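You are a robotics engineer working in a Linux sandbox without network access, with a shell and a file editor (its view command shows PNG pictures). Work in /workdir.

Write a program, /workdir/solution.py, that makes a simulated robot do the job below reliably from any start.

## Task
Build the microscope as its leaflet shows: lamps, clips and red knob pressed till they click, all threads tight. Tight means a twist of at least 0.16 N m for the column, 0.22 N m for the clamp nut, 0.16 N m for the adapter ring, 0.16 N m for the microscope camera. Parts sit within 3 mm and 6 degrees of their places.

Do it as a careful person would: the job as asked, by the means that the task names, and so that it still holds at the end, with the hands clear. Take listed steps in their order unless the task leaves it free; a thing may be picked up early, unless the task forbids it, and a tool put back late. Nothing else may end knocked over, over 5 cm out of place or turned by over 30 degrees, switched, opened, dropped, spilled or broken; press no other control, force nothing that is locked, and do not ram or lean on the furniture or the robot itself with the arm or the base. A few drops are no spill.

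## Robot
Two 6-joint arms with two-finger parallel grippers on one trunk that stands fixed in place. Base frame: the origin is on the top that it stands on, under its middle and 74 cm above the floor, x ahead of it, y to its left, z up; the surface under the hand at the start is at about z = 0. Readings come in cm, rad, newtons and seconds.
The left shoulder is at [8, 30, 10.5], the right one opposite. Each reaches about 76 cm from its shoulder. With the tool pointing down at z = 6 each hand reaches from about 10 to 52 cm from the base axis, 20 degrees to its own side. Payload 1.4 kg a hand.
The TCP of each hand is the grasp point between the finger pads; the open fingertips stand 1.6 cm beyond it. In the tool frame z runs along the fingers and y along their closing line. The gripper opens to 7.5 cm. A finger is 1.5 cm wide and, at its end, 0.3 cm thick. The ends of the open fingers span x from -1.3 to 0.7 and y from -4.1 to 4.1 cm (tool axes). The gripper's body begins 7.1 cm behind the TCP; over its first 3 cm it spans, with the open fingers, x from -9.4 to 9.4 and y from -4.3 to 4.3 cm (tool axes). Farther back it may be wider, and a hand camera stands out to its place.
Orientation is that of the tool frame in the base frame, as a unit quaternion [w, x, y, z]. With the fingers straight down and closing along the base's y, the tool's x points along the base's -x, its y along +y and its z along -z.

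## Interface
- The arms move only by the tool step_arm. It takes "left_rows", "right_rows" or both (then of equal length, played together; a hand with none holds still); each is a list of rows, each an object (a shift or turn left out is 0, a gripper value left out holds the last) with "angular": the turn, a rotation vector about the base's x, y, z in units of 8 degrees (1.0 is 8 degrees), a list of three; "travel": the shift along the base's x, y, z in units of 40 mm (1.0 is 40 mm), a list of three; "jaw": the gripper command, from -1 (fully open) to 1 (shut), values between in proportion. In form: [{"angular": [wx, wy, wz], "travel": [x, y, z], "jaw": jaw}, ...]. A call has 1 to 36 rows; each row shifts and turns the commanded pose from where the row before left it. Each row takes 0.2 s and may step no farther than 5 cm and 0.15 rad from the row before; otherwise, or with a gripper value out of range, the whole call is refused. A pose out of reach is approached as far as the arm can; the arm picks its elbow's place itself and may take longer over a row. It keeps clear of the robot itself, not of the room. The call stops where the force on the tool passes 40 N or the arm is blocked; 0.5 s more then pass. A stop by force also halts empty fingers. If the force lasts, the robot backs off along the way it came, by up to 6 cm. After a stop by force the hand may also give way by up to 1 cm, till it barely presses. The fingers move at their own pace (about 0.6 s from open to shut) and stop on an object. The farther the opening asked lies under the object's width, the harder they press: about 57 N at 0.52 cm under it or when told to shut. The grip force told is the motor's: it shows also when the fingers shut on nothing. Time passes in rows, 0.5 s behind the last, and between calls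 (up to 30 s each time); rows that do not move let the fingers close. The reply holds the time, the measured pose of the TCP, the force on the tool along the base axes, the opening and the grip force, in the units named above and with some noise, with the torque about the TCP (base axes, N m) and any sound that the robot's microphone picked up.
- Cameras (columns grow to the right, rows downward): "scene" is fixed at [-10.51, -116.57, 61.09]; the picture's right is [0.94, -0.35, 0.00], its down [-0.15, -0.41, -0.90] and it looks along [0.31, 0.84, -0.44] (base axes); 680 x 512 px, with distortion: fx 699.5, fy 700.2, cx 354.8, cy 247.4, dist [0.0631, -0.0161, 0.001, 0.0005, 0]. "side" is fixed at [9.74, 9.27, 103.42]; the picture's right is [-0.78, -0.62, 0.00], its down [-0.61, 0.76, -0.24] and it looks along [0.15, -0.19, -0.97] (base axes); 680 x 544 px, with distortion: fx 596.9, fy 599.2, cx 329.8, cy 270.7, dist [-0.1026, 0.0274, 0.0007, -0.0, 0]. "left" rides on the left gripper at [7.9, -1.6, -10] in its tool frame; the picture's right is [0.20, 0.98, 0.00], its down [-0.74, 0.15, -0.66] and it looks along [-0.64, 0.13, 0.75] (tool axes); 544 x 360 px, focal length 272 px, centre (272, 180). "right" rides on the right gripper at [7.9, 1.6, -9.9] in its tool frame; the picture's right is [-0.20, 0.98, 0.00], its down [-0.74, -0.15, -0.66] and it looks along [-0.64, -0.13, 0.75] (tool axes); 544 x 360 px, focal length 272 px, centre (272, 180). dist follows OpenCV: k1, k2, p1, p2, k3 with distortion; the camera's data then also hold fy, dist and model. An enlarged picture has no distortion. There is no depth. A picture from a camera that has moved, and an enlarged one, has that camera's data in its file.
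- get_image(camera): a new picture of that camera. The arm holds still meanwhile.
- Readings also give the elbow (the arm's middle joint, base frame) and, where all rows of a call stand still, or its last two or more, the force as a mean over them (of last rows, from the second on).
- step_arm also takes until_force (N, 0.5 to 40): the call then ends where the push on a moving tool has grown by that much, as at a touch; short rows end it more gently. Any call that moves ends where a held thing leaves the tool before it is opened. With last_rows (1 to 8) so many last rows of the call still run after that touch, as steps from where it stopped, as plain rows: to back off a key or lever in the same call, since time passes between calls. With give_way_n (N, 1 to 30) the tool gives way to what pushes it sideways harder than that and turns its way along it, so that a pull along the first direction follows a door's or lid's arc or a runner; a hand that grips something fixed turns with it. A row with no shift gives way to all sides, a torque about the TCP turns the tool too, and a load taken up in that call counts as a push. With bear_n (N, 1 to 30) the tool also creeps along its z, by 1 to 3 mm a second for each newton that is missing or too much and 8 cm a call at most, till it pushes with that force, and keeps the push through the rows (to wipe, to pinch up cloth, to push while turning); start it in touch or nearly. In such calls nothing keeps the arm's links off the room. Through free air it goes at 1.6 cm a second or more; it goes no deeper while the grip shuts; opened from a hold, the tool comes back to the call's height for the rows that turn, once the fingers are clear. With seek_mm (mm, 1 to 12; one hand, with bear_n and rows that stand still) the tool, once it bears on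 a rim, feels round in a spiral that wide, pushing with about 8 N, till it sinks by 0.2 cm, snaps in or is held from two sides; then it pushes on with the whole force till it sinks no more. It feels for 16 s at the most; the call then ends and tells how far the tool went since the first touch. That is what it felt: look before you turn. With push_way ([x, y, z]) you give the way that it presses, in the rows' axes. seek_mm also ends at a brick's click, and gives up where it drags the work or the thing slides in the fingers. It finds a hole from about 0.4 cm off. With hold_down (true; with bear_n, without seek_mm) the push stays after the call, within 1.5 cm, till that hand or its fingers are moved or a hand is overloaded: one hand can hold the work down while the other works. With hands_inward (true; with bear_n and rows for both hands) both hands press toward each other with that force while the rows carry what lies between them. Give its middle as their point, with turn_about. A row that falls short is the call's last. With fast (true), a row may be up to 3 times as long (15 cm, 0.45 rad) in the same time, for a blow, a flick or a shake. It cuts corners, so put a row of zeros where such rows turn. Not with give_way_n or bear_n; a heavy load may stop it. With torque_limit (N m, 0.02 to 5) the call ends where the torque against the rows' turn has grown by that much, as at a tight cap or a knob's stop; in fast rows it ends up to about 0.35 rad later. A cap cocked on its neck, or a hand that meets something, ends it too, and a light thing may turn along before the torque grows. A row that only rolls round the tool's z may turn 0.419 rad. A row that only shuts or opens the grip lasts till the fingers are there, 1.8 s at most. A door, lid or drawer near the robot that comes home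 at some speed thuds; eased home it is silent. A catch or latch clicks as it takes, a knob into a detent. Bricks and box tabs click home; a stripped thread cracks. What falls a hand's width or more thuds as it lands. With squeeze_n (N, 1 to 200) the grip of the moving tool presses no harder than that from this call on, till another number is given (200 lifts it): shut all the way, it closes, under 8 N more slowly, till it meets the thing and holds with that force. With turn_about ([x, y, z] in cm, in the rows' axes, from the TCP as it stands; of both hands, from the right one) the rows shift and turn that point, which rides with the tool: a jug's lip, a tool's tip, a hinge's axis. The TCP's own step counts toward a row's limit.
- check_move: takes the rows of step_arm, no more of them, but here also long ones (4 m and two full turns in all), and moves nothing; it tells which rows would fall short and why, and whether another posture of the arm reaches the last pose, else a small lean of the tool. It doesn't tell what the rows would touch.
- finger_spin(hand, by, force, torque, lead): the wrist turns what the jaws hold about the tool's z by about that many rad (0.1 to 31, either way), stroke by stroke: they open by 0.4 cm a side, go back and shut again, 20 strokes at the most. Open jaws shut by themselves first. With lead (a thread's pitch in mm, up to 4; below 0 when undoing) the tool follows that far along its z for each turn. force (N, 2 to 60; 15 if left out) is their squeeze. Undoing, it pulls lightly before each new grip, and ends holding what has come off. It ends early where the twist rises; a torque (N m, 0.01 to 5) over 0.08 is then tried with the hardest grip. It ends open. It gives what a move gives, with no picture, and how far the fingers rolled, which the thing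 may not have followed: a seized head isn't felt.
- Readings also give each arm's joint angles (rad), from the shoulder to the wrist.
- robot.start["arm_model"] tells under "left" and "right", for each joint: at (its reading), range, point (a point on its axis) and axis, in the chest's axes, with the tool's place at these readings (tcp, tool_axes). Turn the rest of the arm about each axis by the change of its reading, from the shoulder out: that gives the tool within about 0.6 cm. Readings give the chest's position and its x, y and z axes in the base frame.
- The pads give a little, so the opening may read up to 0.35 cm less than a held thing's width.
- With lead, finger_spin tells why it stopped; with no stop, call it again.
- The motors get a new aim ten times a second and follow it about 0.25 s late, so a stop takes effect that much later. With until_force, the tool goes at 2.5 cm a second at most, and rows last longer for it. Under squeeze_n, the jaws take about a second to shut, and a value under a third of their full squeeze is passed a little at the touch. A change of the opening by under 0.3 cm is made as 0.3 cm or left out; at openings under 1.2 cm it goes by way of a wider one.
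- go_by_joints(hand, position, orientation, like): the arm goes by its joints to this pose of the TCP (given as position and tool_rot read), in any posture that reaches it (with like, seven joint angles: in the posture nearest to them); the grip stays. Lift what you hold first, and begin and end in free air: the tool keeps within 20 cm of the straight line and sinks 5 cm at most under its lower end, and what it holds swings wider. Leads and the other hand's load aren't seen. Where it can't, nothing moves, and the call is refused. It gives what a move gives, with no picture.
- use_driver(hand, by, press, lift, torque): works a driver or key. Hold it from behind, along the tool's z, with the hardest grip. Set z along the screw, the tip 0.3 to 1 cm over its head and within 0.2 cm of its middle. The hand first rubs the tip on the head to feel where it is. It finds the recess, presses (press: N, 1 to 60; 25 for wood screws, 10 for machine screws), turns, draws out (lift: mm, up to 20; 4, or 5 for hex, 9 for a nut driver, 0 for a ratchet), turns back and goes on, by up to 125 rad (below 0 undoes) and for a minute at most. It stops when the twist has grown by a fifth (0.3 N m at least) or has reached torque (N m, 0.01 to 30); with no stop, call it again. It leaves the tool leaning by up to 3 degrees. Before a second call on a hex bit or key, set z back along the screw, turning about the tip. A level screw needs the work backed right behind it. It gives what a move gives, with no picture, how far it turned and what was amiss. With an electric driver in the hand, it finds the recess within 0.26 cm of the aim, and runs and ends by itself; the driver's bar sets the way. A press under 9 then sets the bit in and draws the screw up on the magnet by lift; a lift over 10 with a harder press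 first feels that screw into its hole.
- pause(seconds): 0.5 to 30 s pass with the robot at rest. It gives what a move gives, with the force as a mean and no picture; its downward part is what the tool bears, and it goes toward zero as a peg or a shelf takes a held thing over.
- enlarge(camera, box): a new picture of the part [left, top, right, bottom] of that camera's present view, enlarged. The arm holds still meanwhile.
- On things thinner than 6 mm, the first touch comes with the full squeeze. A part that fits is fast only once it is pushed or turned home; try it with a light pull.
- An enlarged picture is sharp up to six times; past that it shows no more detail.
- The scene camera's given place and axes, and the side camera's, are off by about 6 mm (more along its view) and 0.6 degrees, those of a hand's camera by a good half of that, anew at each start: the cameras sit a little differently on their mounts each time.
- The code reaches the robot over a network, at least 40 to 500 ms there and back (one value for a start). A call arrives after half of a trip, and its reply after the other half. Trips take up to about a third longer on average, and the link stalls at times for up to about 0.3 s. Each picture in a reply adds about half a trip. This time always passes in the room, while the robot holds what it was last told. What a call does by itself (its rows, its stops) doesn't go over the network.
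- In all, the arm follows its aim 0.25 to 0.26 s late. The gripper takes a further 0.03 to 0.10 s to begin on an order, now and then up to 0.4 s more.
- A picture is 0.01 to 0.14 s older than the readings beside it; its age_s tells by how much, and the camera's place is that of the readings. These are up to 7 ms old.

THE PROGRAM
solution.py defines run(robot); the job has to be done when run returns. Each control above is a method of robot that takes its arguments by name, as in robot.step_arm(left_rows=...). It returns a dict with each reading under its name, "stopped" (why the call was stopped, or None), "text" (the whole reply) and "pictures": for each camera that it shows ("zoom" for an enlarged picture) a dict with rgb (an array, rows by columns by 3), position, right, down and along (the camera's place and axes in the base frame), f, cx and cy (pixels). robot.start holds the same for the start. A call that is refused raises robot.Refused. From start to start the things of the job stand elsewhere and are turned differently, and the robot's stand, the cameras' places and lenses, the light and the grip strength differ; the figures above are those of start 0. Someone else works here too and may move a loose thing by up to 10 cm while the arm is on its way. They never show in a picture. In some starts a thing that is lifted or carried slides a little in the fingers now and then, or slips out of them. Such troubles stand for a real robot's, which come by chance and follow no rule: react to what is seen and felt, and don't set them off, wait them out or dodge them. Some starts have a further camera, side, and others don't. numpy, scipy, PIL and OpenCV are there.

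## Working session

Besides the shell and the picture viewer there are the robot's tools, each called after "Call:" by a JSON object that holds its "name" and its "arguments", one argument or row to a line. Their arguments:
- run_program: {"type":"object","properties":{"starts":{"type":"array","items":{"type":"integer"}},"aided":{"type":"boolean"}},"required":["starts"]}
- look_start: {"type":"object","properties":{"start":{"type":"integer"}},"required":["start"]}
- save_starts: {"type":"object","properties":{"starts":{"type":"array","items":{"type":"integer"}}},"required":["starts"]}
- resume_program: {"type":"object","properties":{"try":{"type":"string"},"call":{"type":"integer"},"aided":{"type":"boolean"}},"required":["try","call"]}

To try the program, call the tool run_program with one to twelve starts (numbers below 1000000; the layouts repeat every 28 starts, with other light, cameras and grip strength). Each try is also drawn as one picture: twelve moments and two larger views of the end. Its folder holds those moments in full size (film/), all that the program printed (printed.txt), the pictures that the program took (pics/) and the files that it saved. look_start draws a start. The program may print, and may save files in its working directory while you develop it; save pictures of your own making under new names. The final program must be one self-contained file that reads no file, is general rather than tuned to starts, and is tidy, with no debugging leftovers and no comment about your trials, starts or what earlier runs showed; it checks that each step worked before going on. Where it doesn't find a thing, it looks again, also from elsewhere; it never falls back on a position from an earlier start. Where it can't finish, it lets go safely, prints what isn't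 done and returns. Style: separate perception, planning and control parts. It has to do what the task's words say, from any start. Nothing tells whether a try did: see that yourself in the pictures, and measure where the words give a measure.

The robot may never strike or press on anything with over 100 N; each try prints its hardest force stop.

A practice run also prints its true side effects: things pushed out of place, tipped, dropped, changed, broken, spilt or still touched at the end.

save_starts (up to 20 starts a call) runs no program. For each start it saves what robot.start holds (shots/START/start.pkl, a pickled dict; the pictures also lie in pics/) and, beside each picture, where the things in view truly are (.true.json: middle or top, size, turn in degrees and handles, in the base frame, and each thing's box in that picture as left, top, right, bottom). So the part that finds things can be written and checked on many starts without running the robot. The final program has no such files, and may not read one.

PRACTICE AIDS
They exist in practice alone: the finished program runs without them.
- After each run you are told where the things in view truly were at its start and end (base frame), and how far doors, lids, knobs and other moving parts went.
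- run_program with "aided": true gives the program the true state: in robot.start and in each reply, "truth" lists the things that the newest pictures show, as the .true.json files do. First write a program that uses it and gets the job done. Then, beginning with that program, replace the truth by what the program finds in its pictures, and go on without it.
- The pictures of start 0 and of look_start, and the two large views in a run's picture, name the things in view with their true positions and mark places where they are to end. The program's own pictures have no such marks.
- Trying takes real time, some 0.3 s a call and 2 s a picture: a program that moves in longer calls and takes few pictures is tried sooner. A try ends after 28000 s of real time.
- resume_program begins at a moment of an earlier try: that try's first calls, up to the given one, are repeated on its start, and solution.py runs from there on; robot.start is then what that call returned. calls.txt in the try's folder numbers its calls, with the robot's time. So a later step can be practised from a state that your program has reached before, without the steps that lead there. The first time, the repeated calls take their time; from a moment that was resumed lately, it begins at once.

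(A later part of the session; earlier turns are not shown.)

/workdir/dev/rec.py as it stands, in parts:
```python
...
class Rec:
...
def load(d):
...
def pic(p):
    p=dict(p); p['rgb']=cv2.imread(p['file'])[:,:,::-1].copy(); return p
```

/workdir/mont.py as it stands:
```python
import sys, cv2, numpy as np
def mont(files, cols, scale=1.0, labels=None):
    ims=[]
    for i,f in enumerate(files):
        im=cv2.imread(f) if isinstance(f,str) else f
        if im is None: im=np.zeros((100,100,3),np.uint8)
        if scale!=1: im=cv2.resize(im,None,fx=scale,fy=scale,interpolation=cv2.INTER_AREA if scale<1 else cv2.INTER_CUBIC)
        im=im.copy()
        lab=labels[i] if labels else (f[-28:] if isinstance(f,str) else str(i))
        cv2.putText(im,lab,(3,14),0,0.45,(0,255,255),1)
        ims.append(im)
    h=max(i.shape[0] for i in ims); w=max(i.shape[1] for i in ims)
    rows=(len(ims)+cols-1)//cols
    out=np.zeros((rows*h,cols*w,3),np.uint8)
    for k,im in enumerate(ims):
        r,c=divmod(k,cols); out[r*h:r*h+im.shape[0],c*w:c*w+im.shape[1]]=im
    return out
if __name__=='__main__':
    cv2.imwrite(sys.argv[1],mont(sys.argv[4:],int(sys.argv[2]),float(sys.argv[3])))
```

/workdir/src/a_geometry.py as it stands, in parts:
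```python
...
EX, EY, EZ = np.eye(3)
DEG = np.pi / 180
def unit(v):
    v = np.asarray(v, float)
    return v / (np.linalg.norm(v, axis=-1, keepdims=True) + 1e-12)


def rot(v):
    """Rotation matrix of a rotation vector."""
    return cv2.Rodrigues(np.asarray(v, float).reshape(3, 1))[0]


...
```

View /workdir/v/a.png

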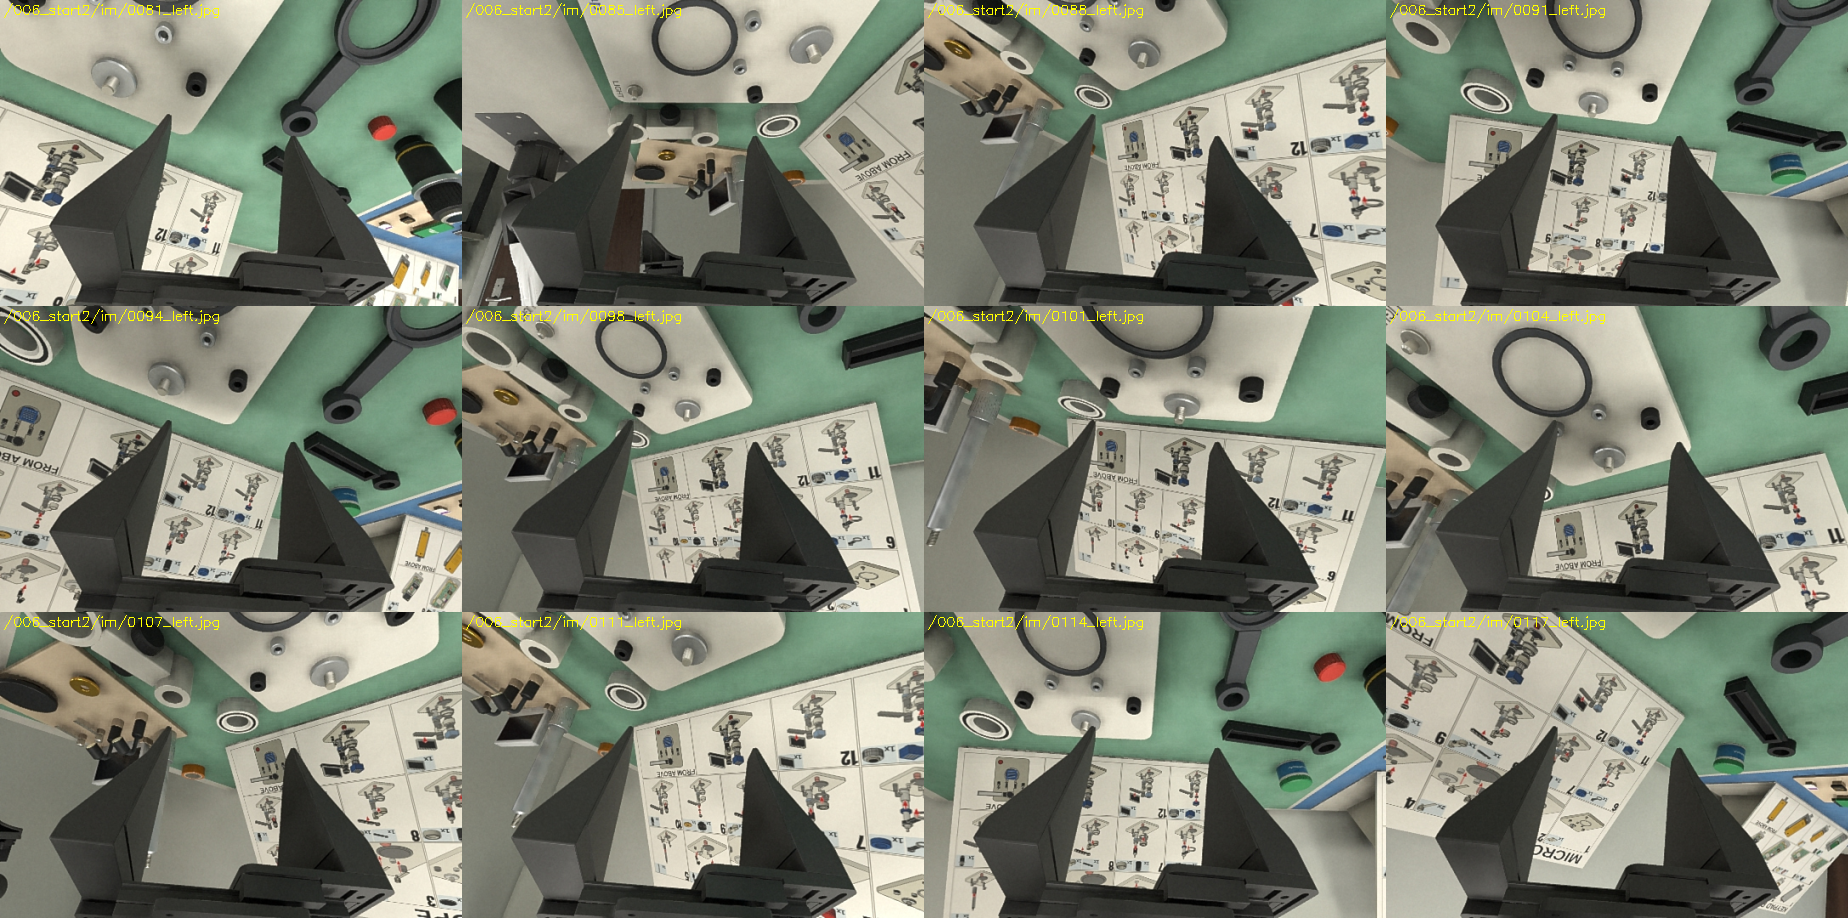

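View /workdir/v/b.png

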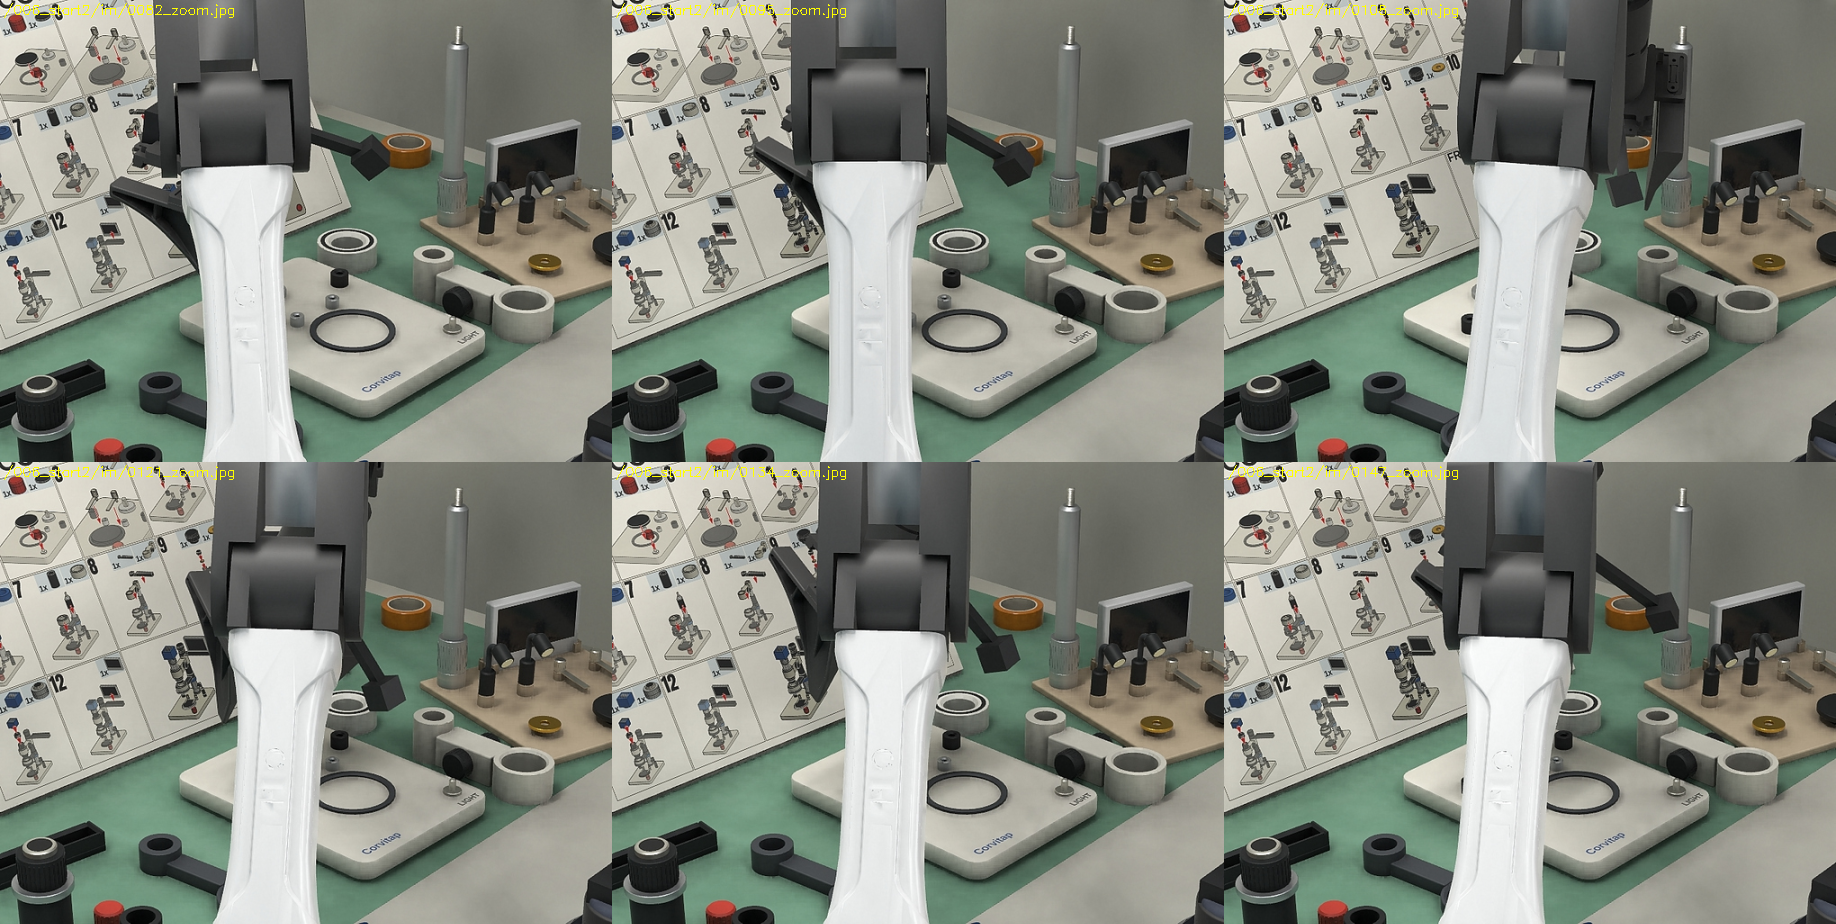

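```bash
cd /workdir; cat > solution.py <<'E'
import sys, time
sys.path.insert(0,'/workdir/dev')
from simple import *
def proj(p,X):
    Rm=np.array([p['right'],p['down'],p['along']]); c=Rm@(np.array(X)-p['position']); x,y=c[:2]/c[2]
    d=p.get('dist',np.zeros(5)); r2=x*x+y*y; k=1+d[0]*r2+d[1]*r2*r2
    return p['f']*x*k+p['cx'],p.get('fy',p['f'])*y*k+p['cy']
def run(robot):
    t0=time.time()
    robot=Rec(robot)
    for cam in ['scene','side']:
        p=robot.start['pictures'][cam]; H,W=p['rgb'].shape[:2]
        pts=[proj(p,(x,y,z)) for x in (12,52) for y in (-52,32) for z in (0,12)]
        lo=np.maximum(np.min(pts,0),0); hi=np.minimum(np.max(pts,0),(W,H))
        w,h=W/5,H/5
        T=[np.array(proj(p,t['centre'])) for t in robot.start['truth']]
        for u in np.arange(lo[0],hi[0]-w/4,w*.7):
            for v in np.arange(lo[1],hi[1]-h/4,h*.7):
                u_,v_=min(u,W-w),min(v,H-h)
                if min(np.hypot(*(t-(u_+w/2,v_+h/2))) for t in T)<90:
                    robot.enlarge(camera=cam,box=[int(u_),int(v_),int(u_+w),int(v_+h)])
    print(t0,time.time())
E
```

```text
(no output)
```

Call:
{"name": "run_program", "arguments": {
  "starts": [1,6,27],
  "aided": true
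}}

```text
start 1: the program ran to its end; ended at 10 s after 40 calls; force stops 0; side effects: none; picture: runs/007_start1/film.png
truly, at the start (base frame, cm): microscope base middle [32.2, -7.7, 2.0], turned -97.0 degrees; stage plate middle [32.0, -42.8, 1.8], turned -90.0 degrees; collar middle [24.8, 19.3, 0.6], turned -99.0 degrees; lamp bracket middle [27.2, 6.9, 1.0], turned -92.0 degrees; ring light middle [40.3, -25.1, 1.1], turned -68.0 degrees; spacer tube middle [30.3, 14.9, 2.3], turned -68.0 degrees; focus arm middle [26.5, -22.3, 2.0], turned -91.0 degrees; screen bracket middle [44.2, 16.5, 0.9], turned -97.0 degrees; brass washer middle [33.6, -34.6, 1.7], turned -90.0 degrees; zoom lens middle [31.7, 22.1, 4.8], turned -113.0 degrees; small monitor middle [47.4, -43.8, 4.4], turned -90.0 degrees; stage clip middle [40.4, -43.3, 1.9], turned -90.0 degrees; spot lamp middle [39.9, -33.6, 4.4], turned -90.0 degrees; stage clip middle [40.4, -47.8, 1.9], turned -90.0 degrees; spot lamp middle [39.9, -38.3, 4.4], turned -90.0 degrees; dimmer knob middle [38.0, 11.9, 0.9], turned -81.0 degrees
truly, at the end (base frame, cm): microscope base middle [32.2, -7.7, 2.0], turned -97.0 degrees; stage plate middle [32.0, -42.8, 1.8], turned -90.0 degrees; collar middle [24.8, 19.3, 0.6], turned -99.0 degrees; lamp bracket middle [27.2, 6.9, 1.0], turned -92.0 degrees; ring light middle [40.3, -25.1, 1.1], turned -68.0 degrees; spacer tube middle [30.3, 14.9, 2.3], turned -68.0 degrees; focus arm middle [26.5, -22.3, 2.0], turned -91.0 degrees; screen bracket middle [44.2, 16.5, 0.9], turned -97.0 degrees; brass washer middle [33.6, -34.6, 1.7], turned -90.0 degrees; zoom lens middle [31.7, 22.1, 4.8], turned -113.0 degrees; small monitor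 middle [47.4, -43.8, 4.4], turned -90.0 degrees; stage clip middle [40.4, -43.3, 1.9], turned -90.0 degrees; spot lamp middle [39.9, -33.6, 4.4], turned -90.0 degrees; stage clip middle [40.4, -47.8, 1.9], turned -90.0 degrees; spot lamp middle [39.9, -38.3, 4.4], turned -90.0 degrees; dimmer knob middle [38.0, 11.9, 0.9], turned -81.0 degrees
1798418294.8904643 1798418323.7097573

start 6: the program ran to its end; ended at 16 s after 34 calls; force stops 0; side effects: none; picture: runs/007_start6/film.png
truly, at the start (base frame, cm): microscope base middle [34.8, -6.7, 2.0], turned -96.0 degrees; stage plate middle [30.4, -40.0, 1.8], turned -94.0 degrees; collar middle [14.9, 5.5, 0.6], turned -64.0 degrees; lamp bracket middle [30.2, 8.6, 1.0], turned -87.0 degrees; ring light middle [43.8, -21.5, 1.1], turned -111.0 degrees; spacer tube middle [25.0, 16.4, 2.3], turned -72.0 degrees; focus arm middle [28.8, -22.0, 2.0], turned -86.0 degrees; screen bracket middle [46.3, 12.7, 0.9], turned -79.0 degrees; brass washer middle [32.6, -32.0, 1.7], turned -94.0 degrees; zoom lens middle [38.5, 26.7, 4.8], turned -72.0 degrees; small monitor middle [45.7, -42.1, 4.4], turned -94.0 degrees; stage clip middle [38.7, -41.1, 1.9], turned -94.0 degrees; spot lamp middle [38.9, -31.4, 4.4], turned -94.0 degrees; stage clip middle [38.4, -45.6, 1.9], turned -94.0 degrees; spot lamp middle [38.6, -36.1, 4.4], turned -94.0 degrees; dimmer knob middle [34.0, 15.4, 0.9], turned -104.0 degrees
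truly, at the end (base frame, cm): microscope base middle [34.8, -6.7, 2.0], turned -96.0 degrees; stage plate middle [30.4, -40.0, 1.8], turned -94.0 degrees; collar middle [14.9, 5.5, 0.6], turned -64.0 degrees; lamp bracket middle [30.2, 8.6, 1.0], turned -87.0 degrees; ring light middle [43.8, -21.5, 1.1], turned -111.0 degrees; spacer tube middle [25.0, 16.4, 2.3], turned -72.0 degrees; focus arm middle [28.8, -22.0, 2.0], turned -86.0 degrees; screen bracket middle [46.3, 12.7, 0.9], turned -79.0 degrees; brass washer middle [32.6, -32.0, 1.7], turned -94.0 degrees; zoom lens middle [38.5, 26.7, 4.8], turned -72.0 degrees; small monitor middle [45.7, -42.1, 4.4], turned -94.0 degrees; stage clip middle [38.7, -41.1, 1.9], turned -94.0 degrees; spot lamp middle [38.9, -31.4, 4.4], turned -94.0 degrees; stage clip middle [38.4, -45.6, 1.9], turned -94.0 degrees; spot lamp middle [38.6, -36.1, 4.4], turned -94.0 degrees; dimmer knob middle [34.0, 15.4, 0.9], turned -104.0 degrees
1798418294.4704432 1798418325.6940162

start 27: the program ran to its end; ended at 14 s after 37 calls; force stops 0; side effects: none; picture: runs/007_start27/film.png
truly, at the start (base frame, cm): microscope base middle [32.1, -7.1, 2.0], turned -98.0 degrees; stage plate middle [25.1, -39.0, 1.8], turned -92.0 degrees; collar middle [23.7, 14.9, 0.6], turned -93.0 degrees; lamp bracket middle [28.0, 7.3, 1.0], turned -90.0 degrees; ring light middle [41.1, -22.6, 1.1], turned -101.0 degrees; spacer tube middle [31.9, 17.2, 2.3], turned -93.0 degrees; focus arm middle [27.1, -21.8, 2.0], turned -96.0 degrees; screen bracket middle [42.3, 13.6, 0.9], turned -85.0 degrees; brass washer middle [27.0, -30.9, 1.7], turned -92.0 degrees; zoom lens middle [34.2, 23.1, 4.8], turned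 -88.0 degrees; small monitor middle [40.4, -40.6, 4.4], turned -92.0 degrees; stage clip middle [33.4, -39.8, 1.9], turned -92.0 degrees; spot lamp middle [33.4, -30.1, 4.4], turned -92.0 degrees; stage clip middle [33.2, -44.3, 1.9], turned -92.0 degrees; spot lamp middle [33.2, -34.8, 4.4], turned -92.0 degrees; dimmer knob middle [36.2, 13.7, 0.9], turned -90.0 degrees
truly, at the end (base frame, cm): microscope base middle [32.1, -7.1, 2.0], turned -98.0 degrees; stage plate middle [25.1, -39.0, 1.8], turned -92.0 degrees; collar middle [23.7, 14.9, 0.6], turned -93.0 degrees; lamp bracket middle [28.0, 7.3, 1.0], turned -90.0 degrees; ring light middle [41.1, -22.6, 1.1], turned -101.0 degrees; spacer tube middle [31.9, 17.2, 2.3], turned -93.0 degrees; focus arm middle [27.1, -21.8, 2.0], turned -96.0 degrees; screen bracket middle [42.3, 13.6, 0.9], turned -85.0 degrees; brass washer middle [27.0, -30.9, 1.7], turned -92.0 degrees; zoom lens middle [34.2, 23.1, 4.8], turned -88.0 degrees; small monitor middle [40.4, -40.6, 4.4], turned -92.0 degrees; stage clip middle [33.4, -39.8, 1.9], turned -92.0 degrees; spot lamp middle [33.4, -30.1, 4.4], turned -92.0 degrees; stage clip middle [33.2, -44.3, 1.9], turned -92.0 degrees; spot lamp middle [33.2, -34.8, 4.4], turned -92.0 degrees; dimmer knob middle [36.2, 13.7, 0.9], turned -90.0 degrees
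1798418294.343422 1798418326.4544008
```

```bash
cd /workdir; cat > dev/meas.py <<'E'
import sys; sys.path.insert(0,'/workdir/dev'); sys.path.insert(0,'/workdir')
from simple import *
from mont import mont
def zooms(d,cam):
    L=load(d); return [pic(e[3]['pictures']['zoom']) for e in L if e[1]=='enlarge' and e[2]['camera']==cam], {t['name']+('2' if i in(13,14) else ''):t for i,t in enumerate(L[0][3].get('truth',[]))}
def warp(ps,o,ex,ey,xr,yr,s=60,gain=1.0):
    xs=np.arange(xr[0],xr[1],1/s); ys=np.arange(yr[1],yr[0],-1/s)
    X=np.asarray(o,float)+xs[None,:,None]*np.asarray(ex,float)+ys[:,None,None]*np.asarray(ey,float)
    out=np.zeros(X.shape,np.uint8)
    for p in ps:
        c=(X-p['position'])@np.array([p['right'],p['down'],p['along']]).T
        u=(p['f']*c[...,0]/c[...,2]+p['cx']-.5).astype(np.float32); v=(p['f']*c[...,1]/c[...,2]+p['cy']-.5).astype(np.float32)
        H,W=p['rgb'].shape[:2]; m=(u>1)&(u<W-2)&(v>1)&(v<H-2)
        if m.any(): out[m]=cv2.remap(p['rgb'],u,v,cv2.INTER_CUBIC)[m]
    out=(255*(out/255.)**(1/gain)).astype(np.uint8)[:,:,::-1].copy()
    for x in range(int(np.ceil(xr[0])),int(xr[1])+1):
        for y in range(int(np.ceil(yr[0])),int(yr[1])+1):
            cv2.drawMarker(out,(int((x-xr[0])*s),int((yr[1]-y)*s)),(255,0,255),cv2.MARKER_CROSS,5 if (x or y) else 13)
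    for y in range(int(np.ceil(yr[0])),int(yr[1])+1): cv2.putText(out,str(y),(1,int((yr[1]-y)*s)+4),0,0.4,(0,255,255),1)
    return out
def face(ps,xy,xr,yr,s=60,gain=1.5):
    d=unit(np.r_[np.array(xy)-ps[0]['position'][:2],0]); el=np.degrees(np.arctan2(ps[0]['position'][2],np.linalg.norm(np.array(xy)-ps[0]['position'][:2])))
    print('elev',round(el,1),'az',round(np.degrees(np.arctan2(d[1],d[0])),1))
    return warp(ps,[*xy,0],np.cross(d,EZ),EZ,xr,yr,s,gain)
def top(ps,xy,z,yaw,xr,yr,s=60,gain=1.5):
    r=rot(EZ*yaw*DEG); return warp(ps,[*xy,z],r[:,0],r[:,1],xr,yr,s,gain)
E
cat > t1.py <<'E'
import sys; sys.path.insert(0,'dev')
from meas import *
ps,T=zooms('runs/007_start1','scene')
c=lambda n:T[n]['centre'][:2]
a=face(ps,(47.2,-33.5),(-4,4),(-1,22),42)
b=face(ps,c('spot lamp2'),(-5,4),(-1,11),80)
d=face(ps,c('stage clip2'),(-4,4),(-1,5),80)
e=face(ps,c('brass washer'),(-4,4),(-1,5),80)
H=max(a.shape[0],b.shape[0],2*d.shape[0]); pad=lambda x:np.pad(x,((0,H-x.shape[0]),(0,0),(0,0)))
cv2.imwrite('v/a.png',np.hstack([pad(a),pad(b),pad(np.vstack([d,e]))]))
ps,T=zooms('runs/007_start6','scene')
a=face(ps,c('zoom lens'),(-4,4),(-2,12),70)
L=[face(ps,x,(-3,3),(-1.5,5.5),70) for x in [c('dimmer knob'),c('spacer tube'),(29.5,23.5),(15.8,23.5),(16,13.5),c('ring light')]]
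cv2.imwrite('v/b.png',np.hstack([a,mont(L,3)]))
E
python3 t1.py
```

```text
elev 37.9 az 91.4
elev 39.7 az 98.1
elev 44.3 az 99.0
elev 37.6 az 103.0
elev 33.2 az -56.4
elev 29.9 az -65.5
elev 31.6 az -73.0
elev 33.9 az -66.2
elev 35.9 az -80.6
elev 31.2 az -82.0
elev 19.8 az -69.1
```

View /workdir/v/a.png

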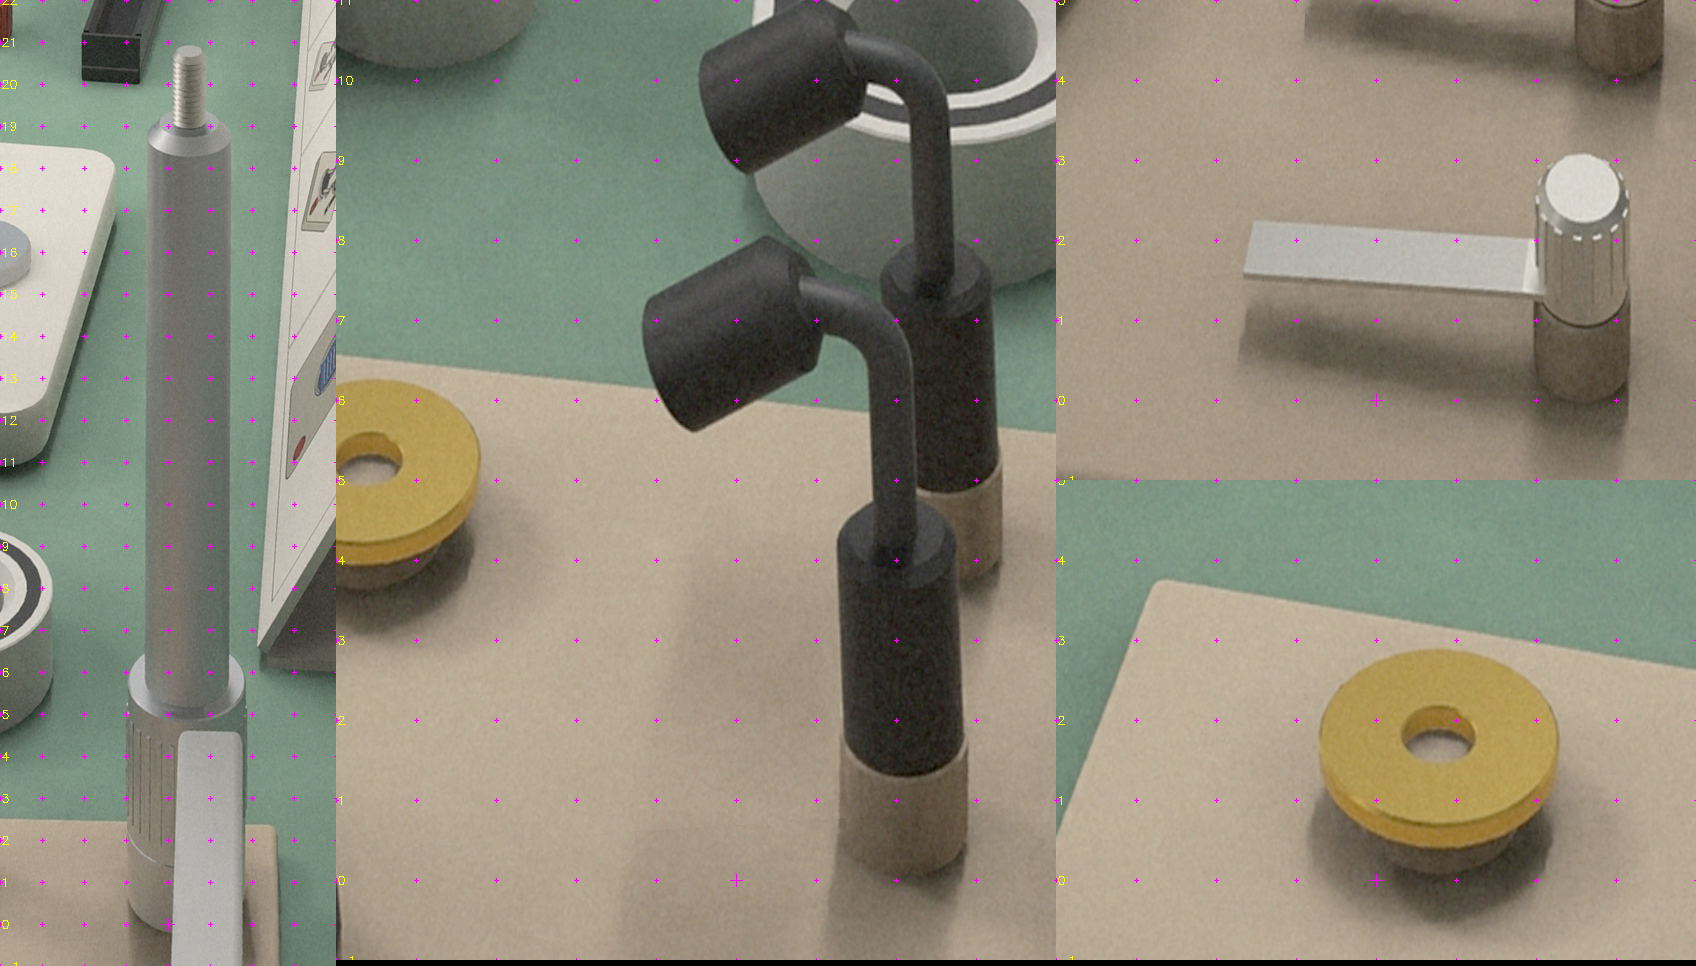

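View /workdir/v/b.png

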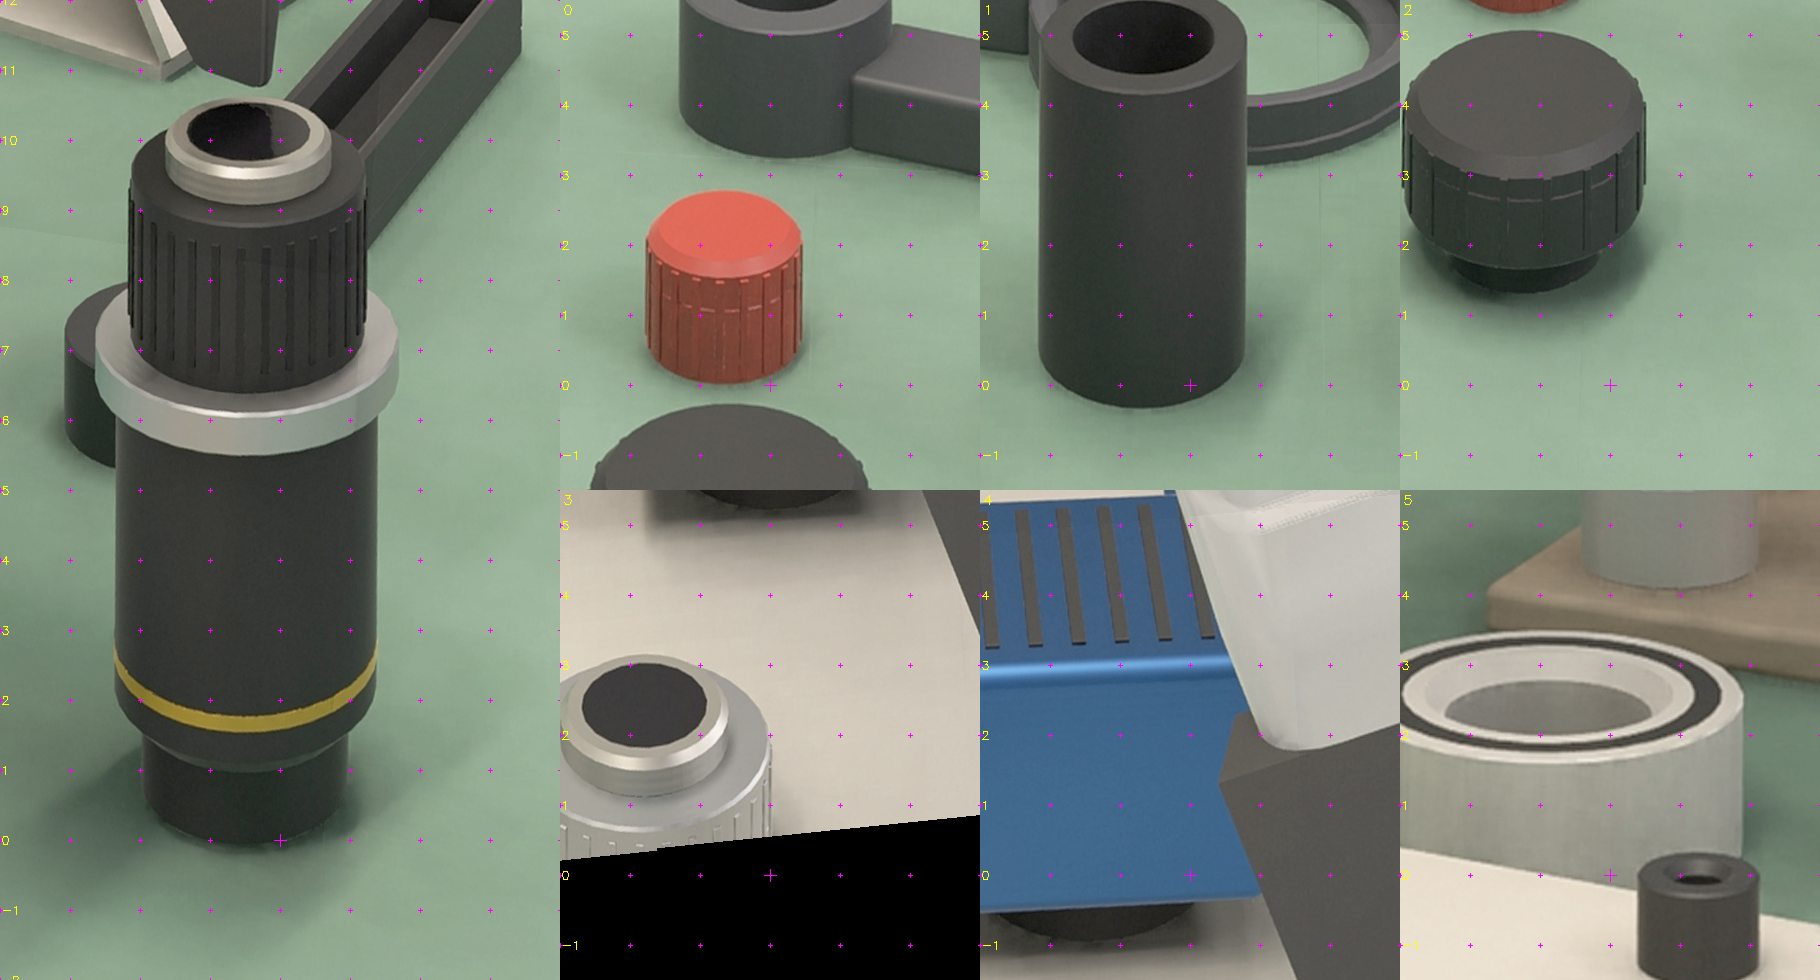

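```bash
cd /workdir; cat > t1.py <<'E'
import sys; sys.path.insert(0,'dev')
from meas import *
ps,T=zooms('runs/007_start6','side')
c=lambda n:T[n]['centre'][:2]; y=lambda n:T[n]['yaw']
a=top(ps,c('microscope base'),1.6,y('microscope base'),(-9,9),(-12,12),40,1.2)
b=top(ps,c('lamp bracket'),1.0,y('lamp bracket'),(-4,4),(-9,9),53)
d=top(ps,c('screen bracket'),1.8,y('screen bracket')+90,(-3,3),(-10,10),48,2)
ps,T=zooms('runs/007_start1','side')
e=top(ps,c('focus arm'),3,y('focus arm'),(-4,4),(-9,9),53,1.2)
H=960; pad=lambda x:np.pad(x,((0,H-x.shape[0]),(0,0),(0,0)))
cv2.imwrite('v/a.png',np.hstack([pad(a),pad(b),pad(d),pad(e)]))
ps,T=zooms('runs/007_start27','scene')
def along(n,xr,yr,s,turn=90,g=1.5):
    r=rot(EZ*(y(n)+turn)*DEG); return warp(ps,[*c(n),0],r[:,0],EZ,xr,yr,s,g)
L=[along('focus arm',(-8,8),(-1,7),55),along('microscope base',(-12,12),(-3,6),37),along('small monitor',(-18,4),(-2,10),40)]
ps,T=zooms('runs/007_start6','scene')
L+=[along('lamp bracket',(-8,8),(-2,5),55)]
cv2.imwrite('v/b.png',mont(L,2))
E
python3 t1.py
```

```text
(no output)
```

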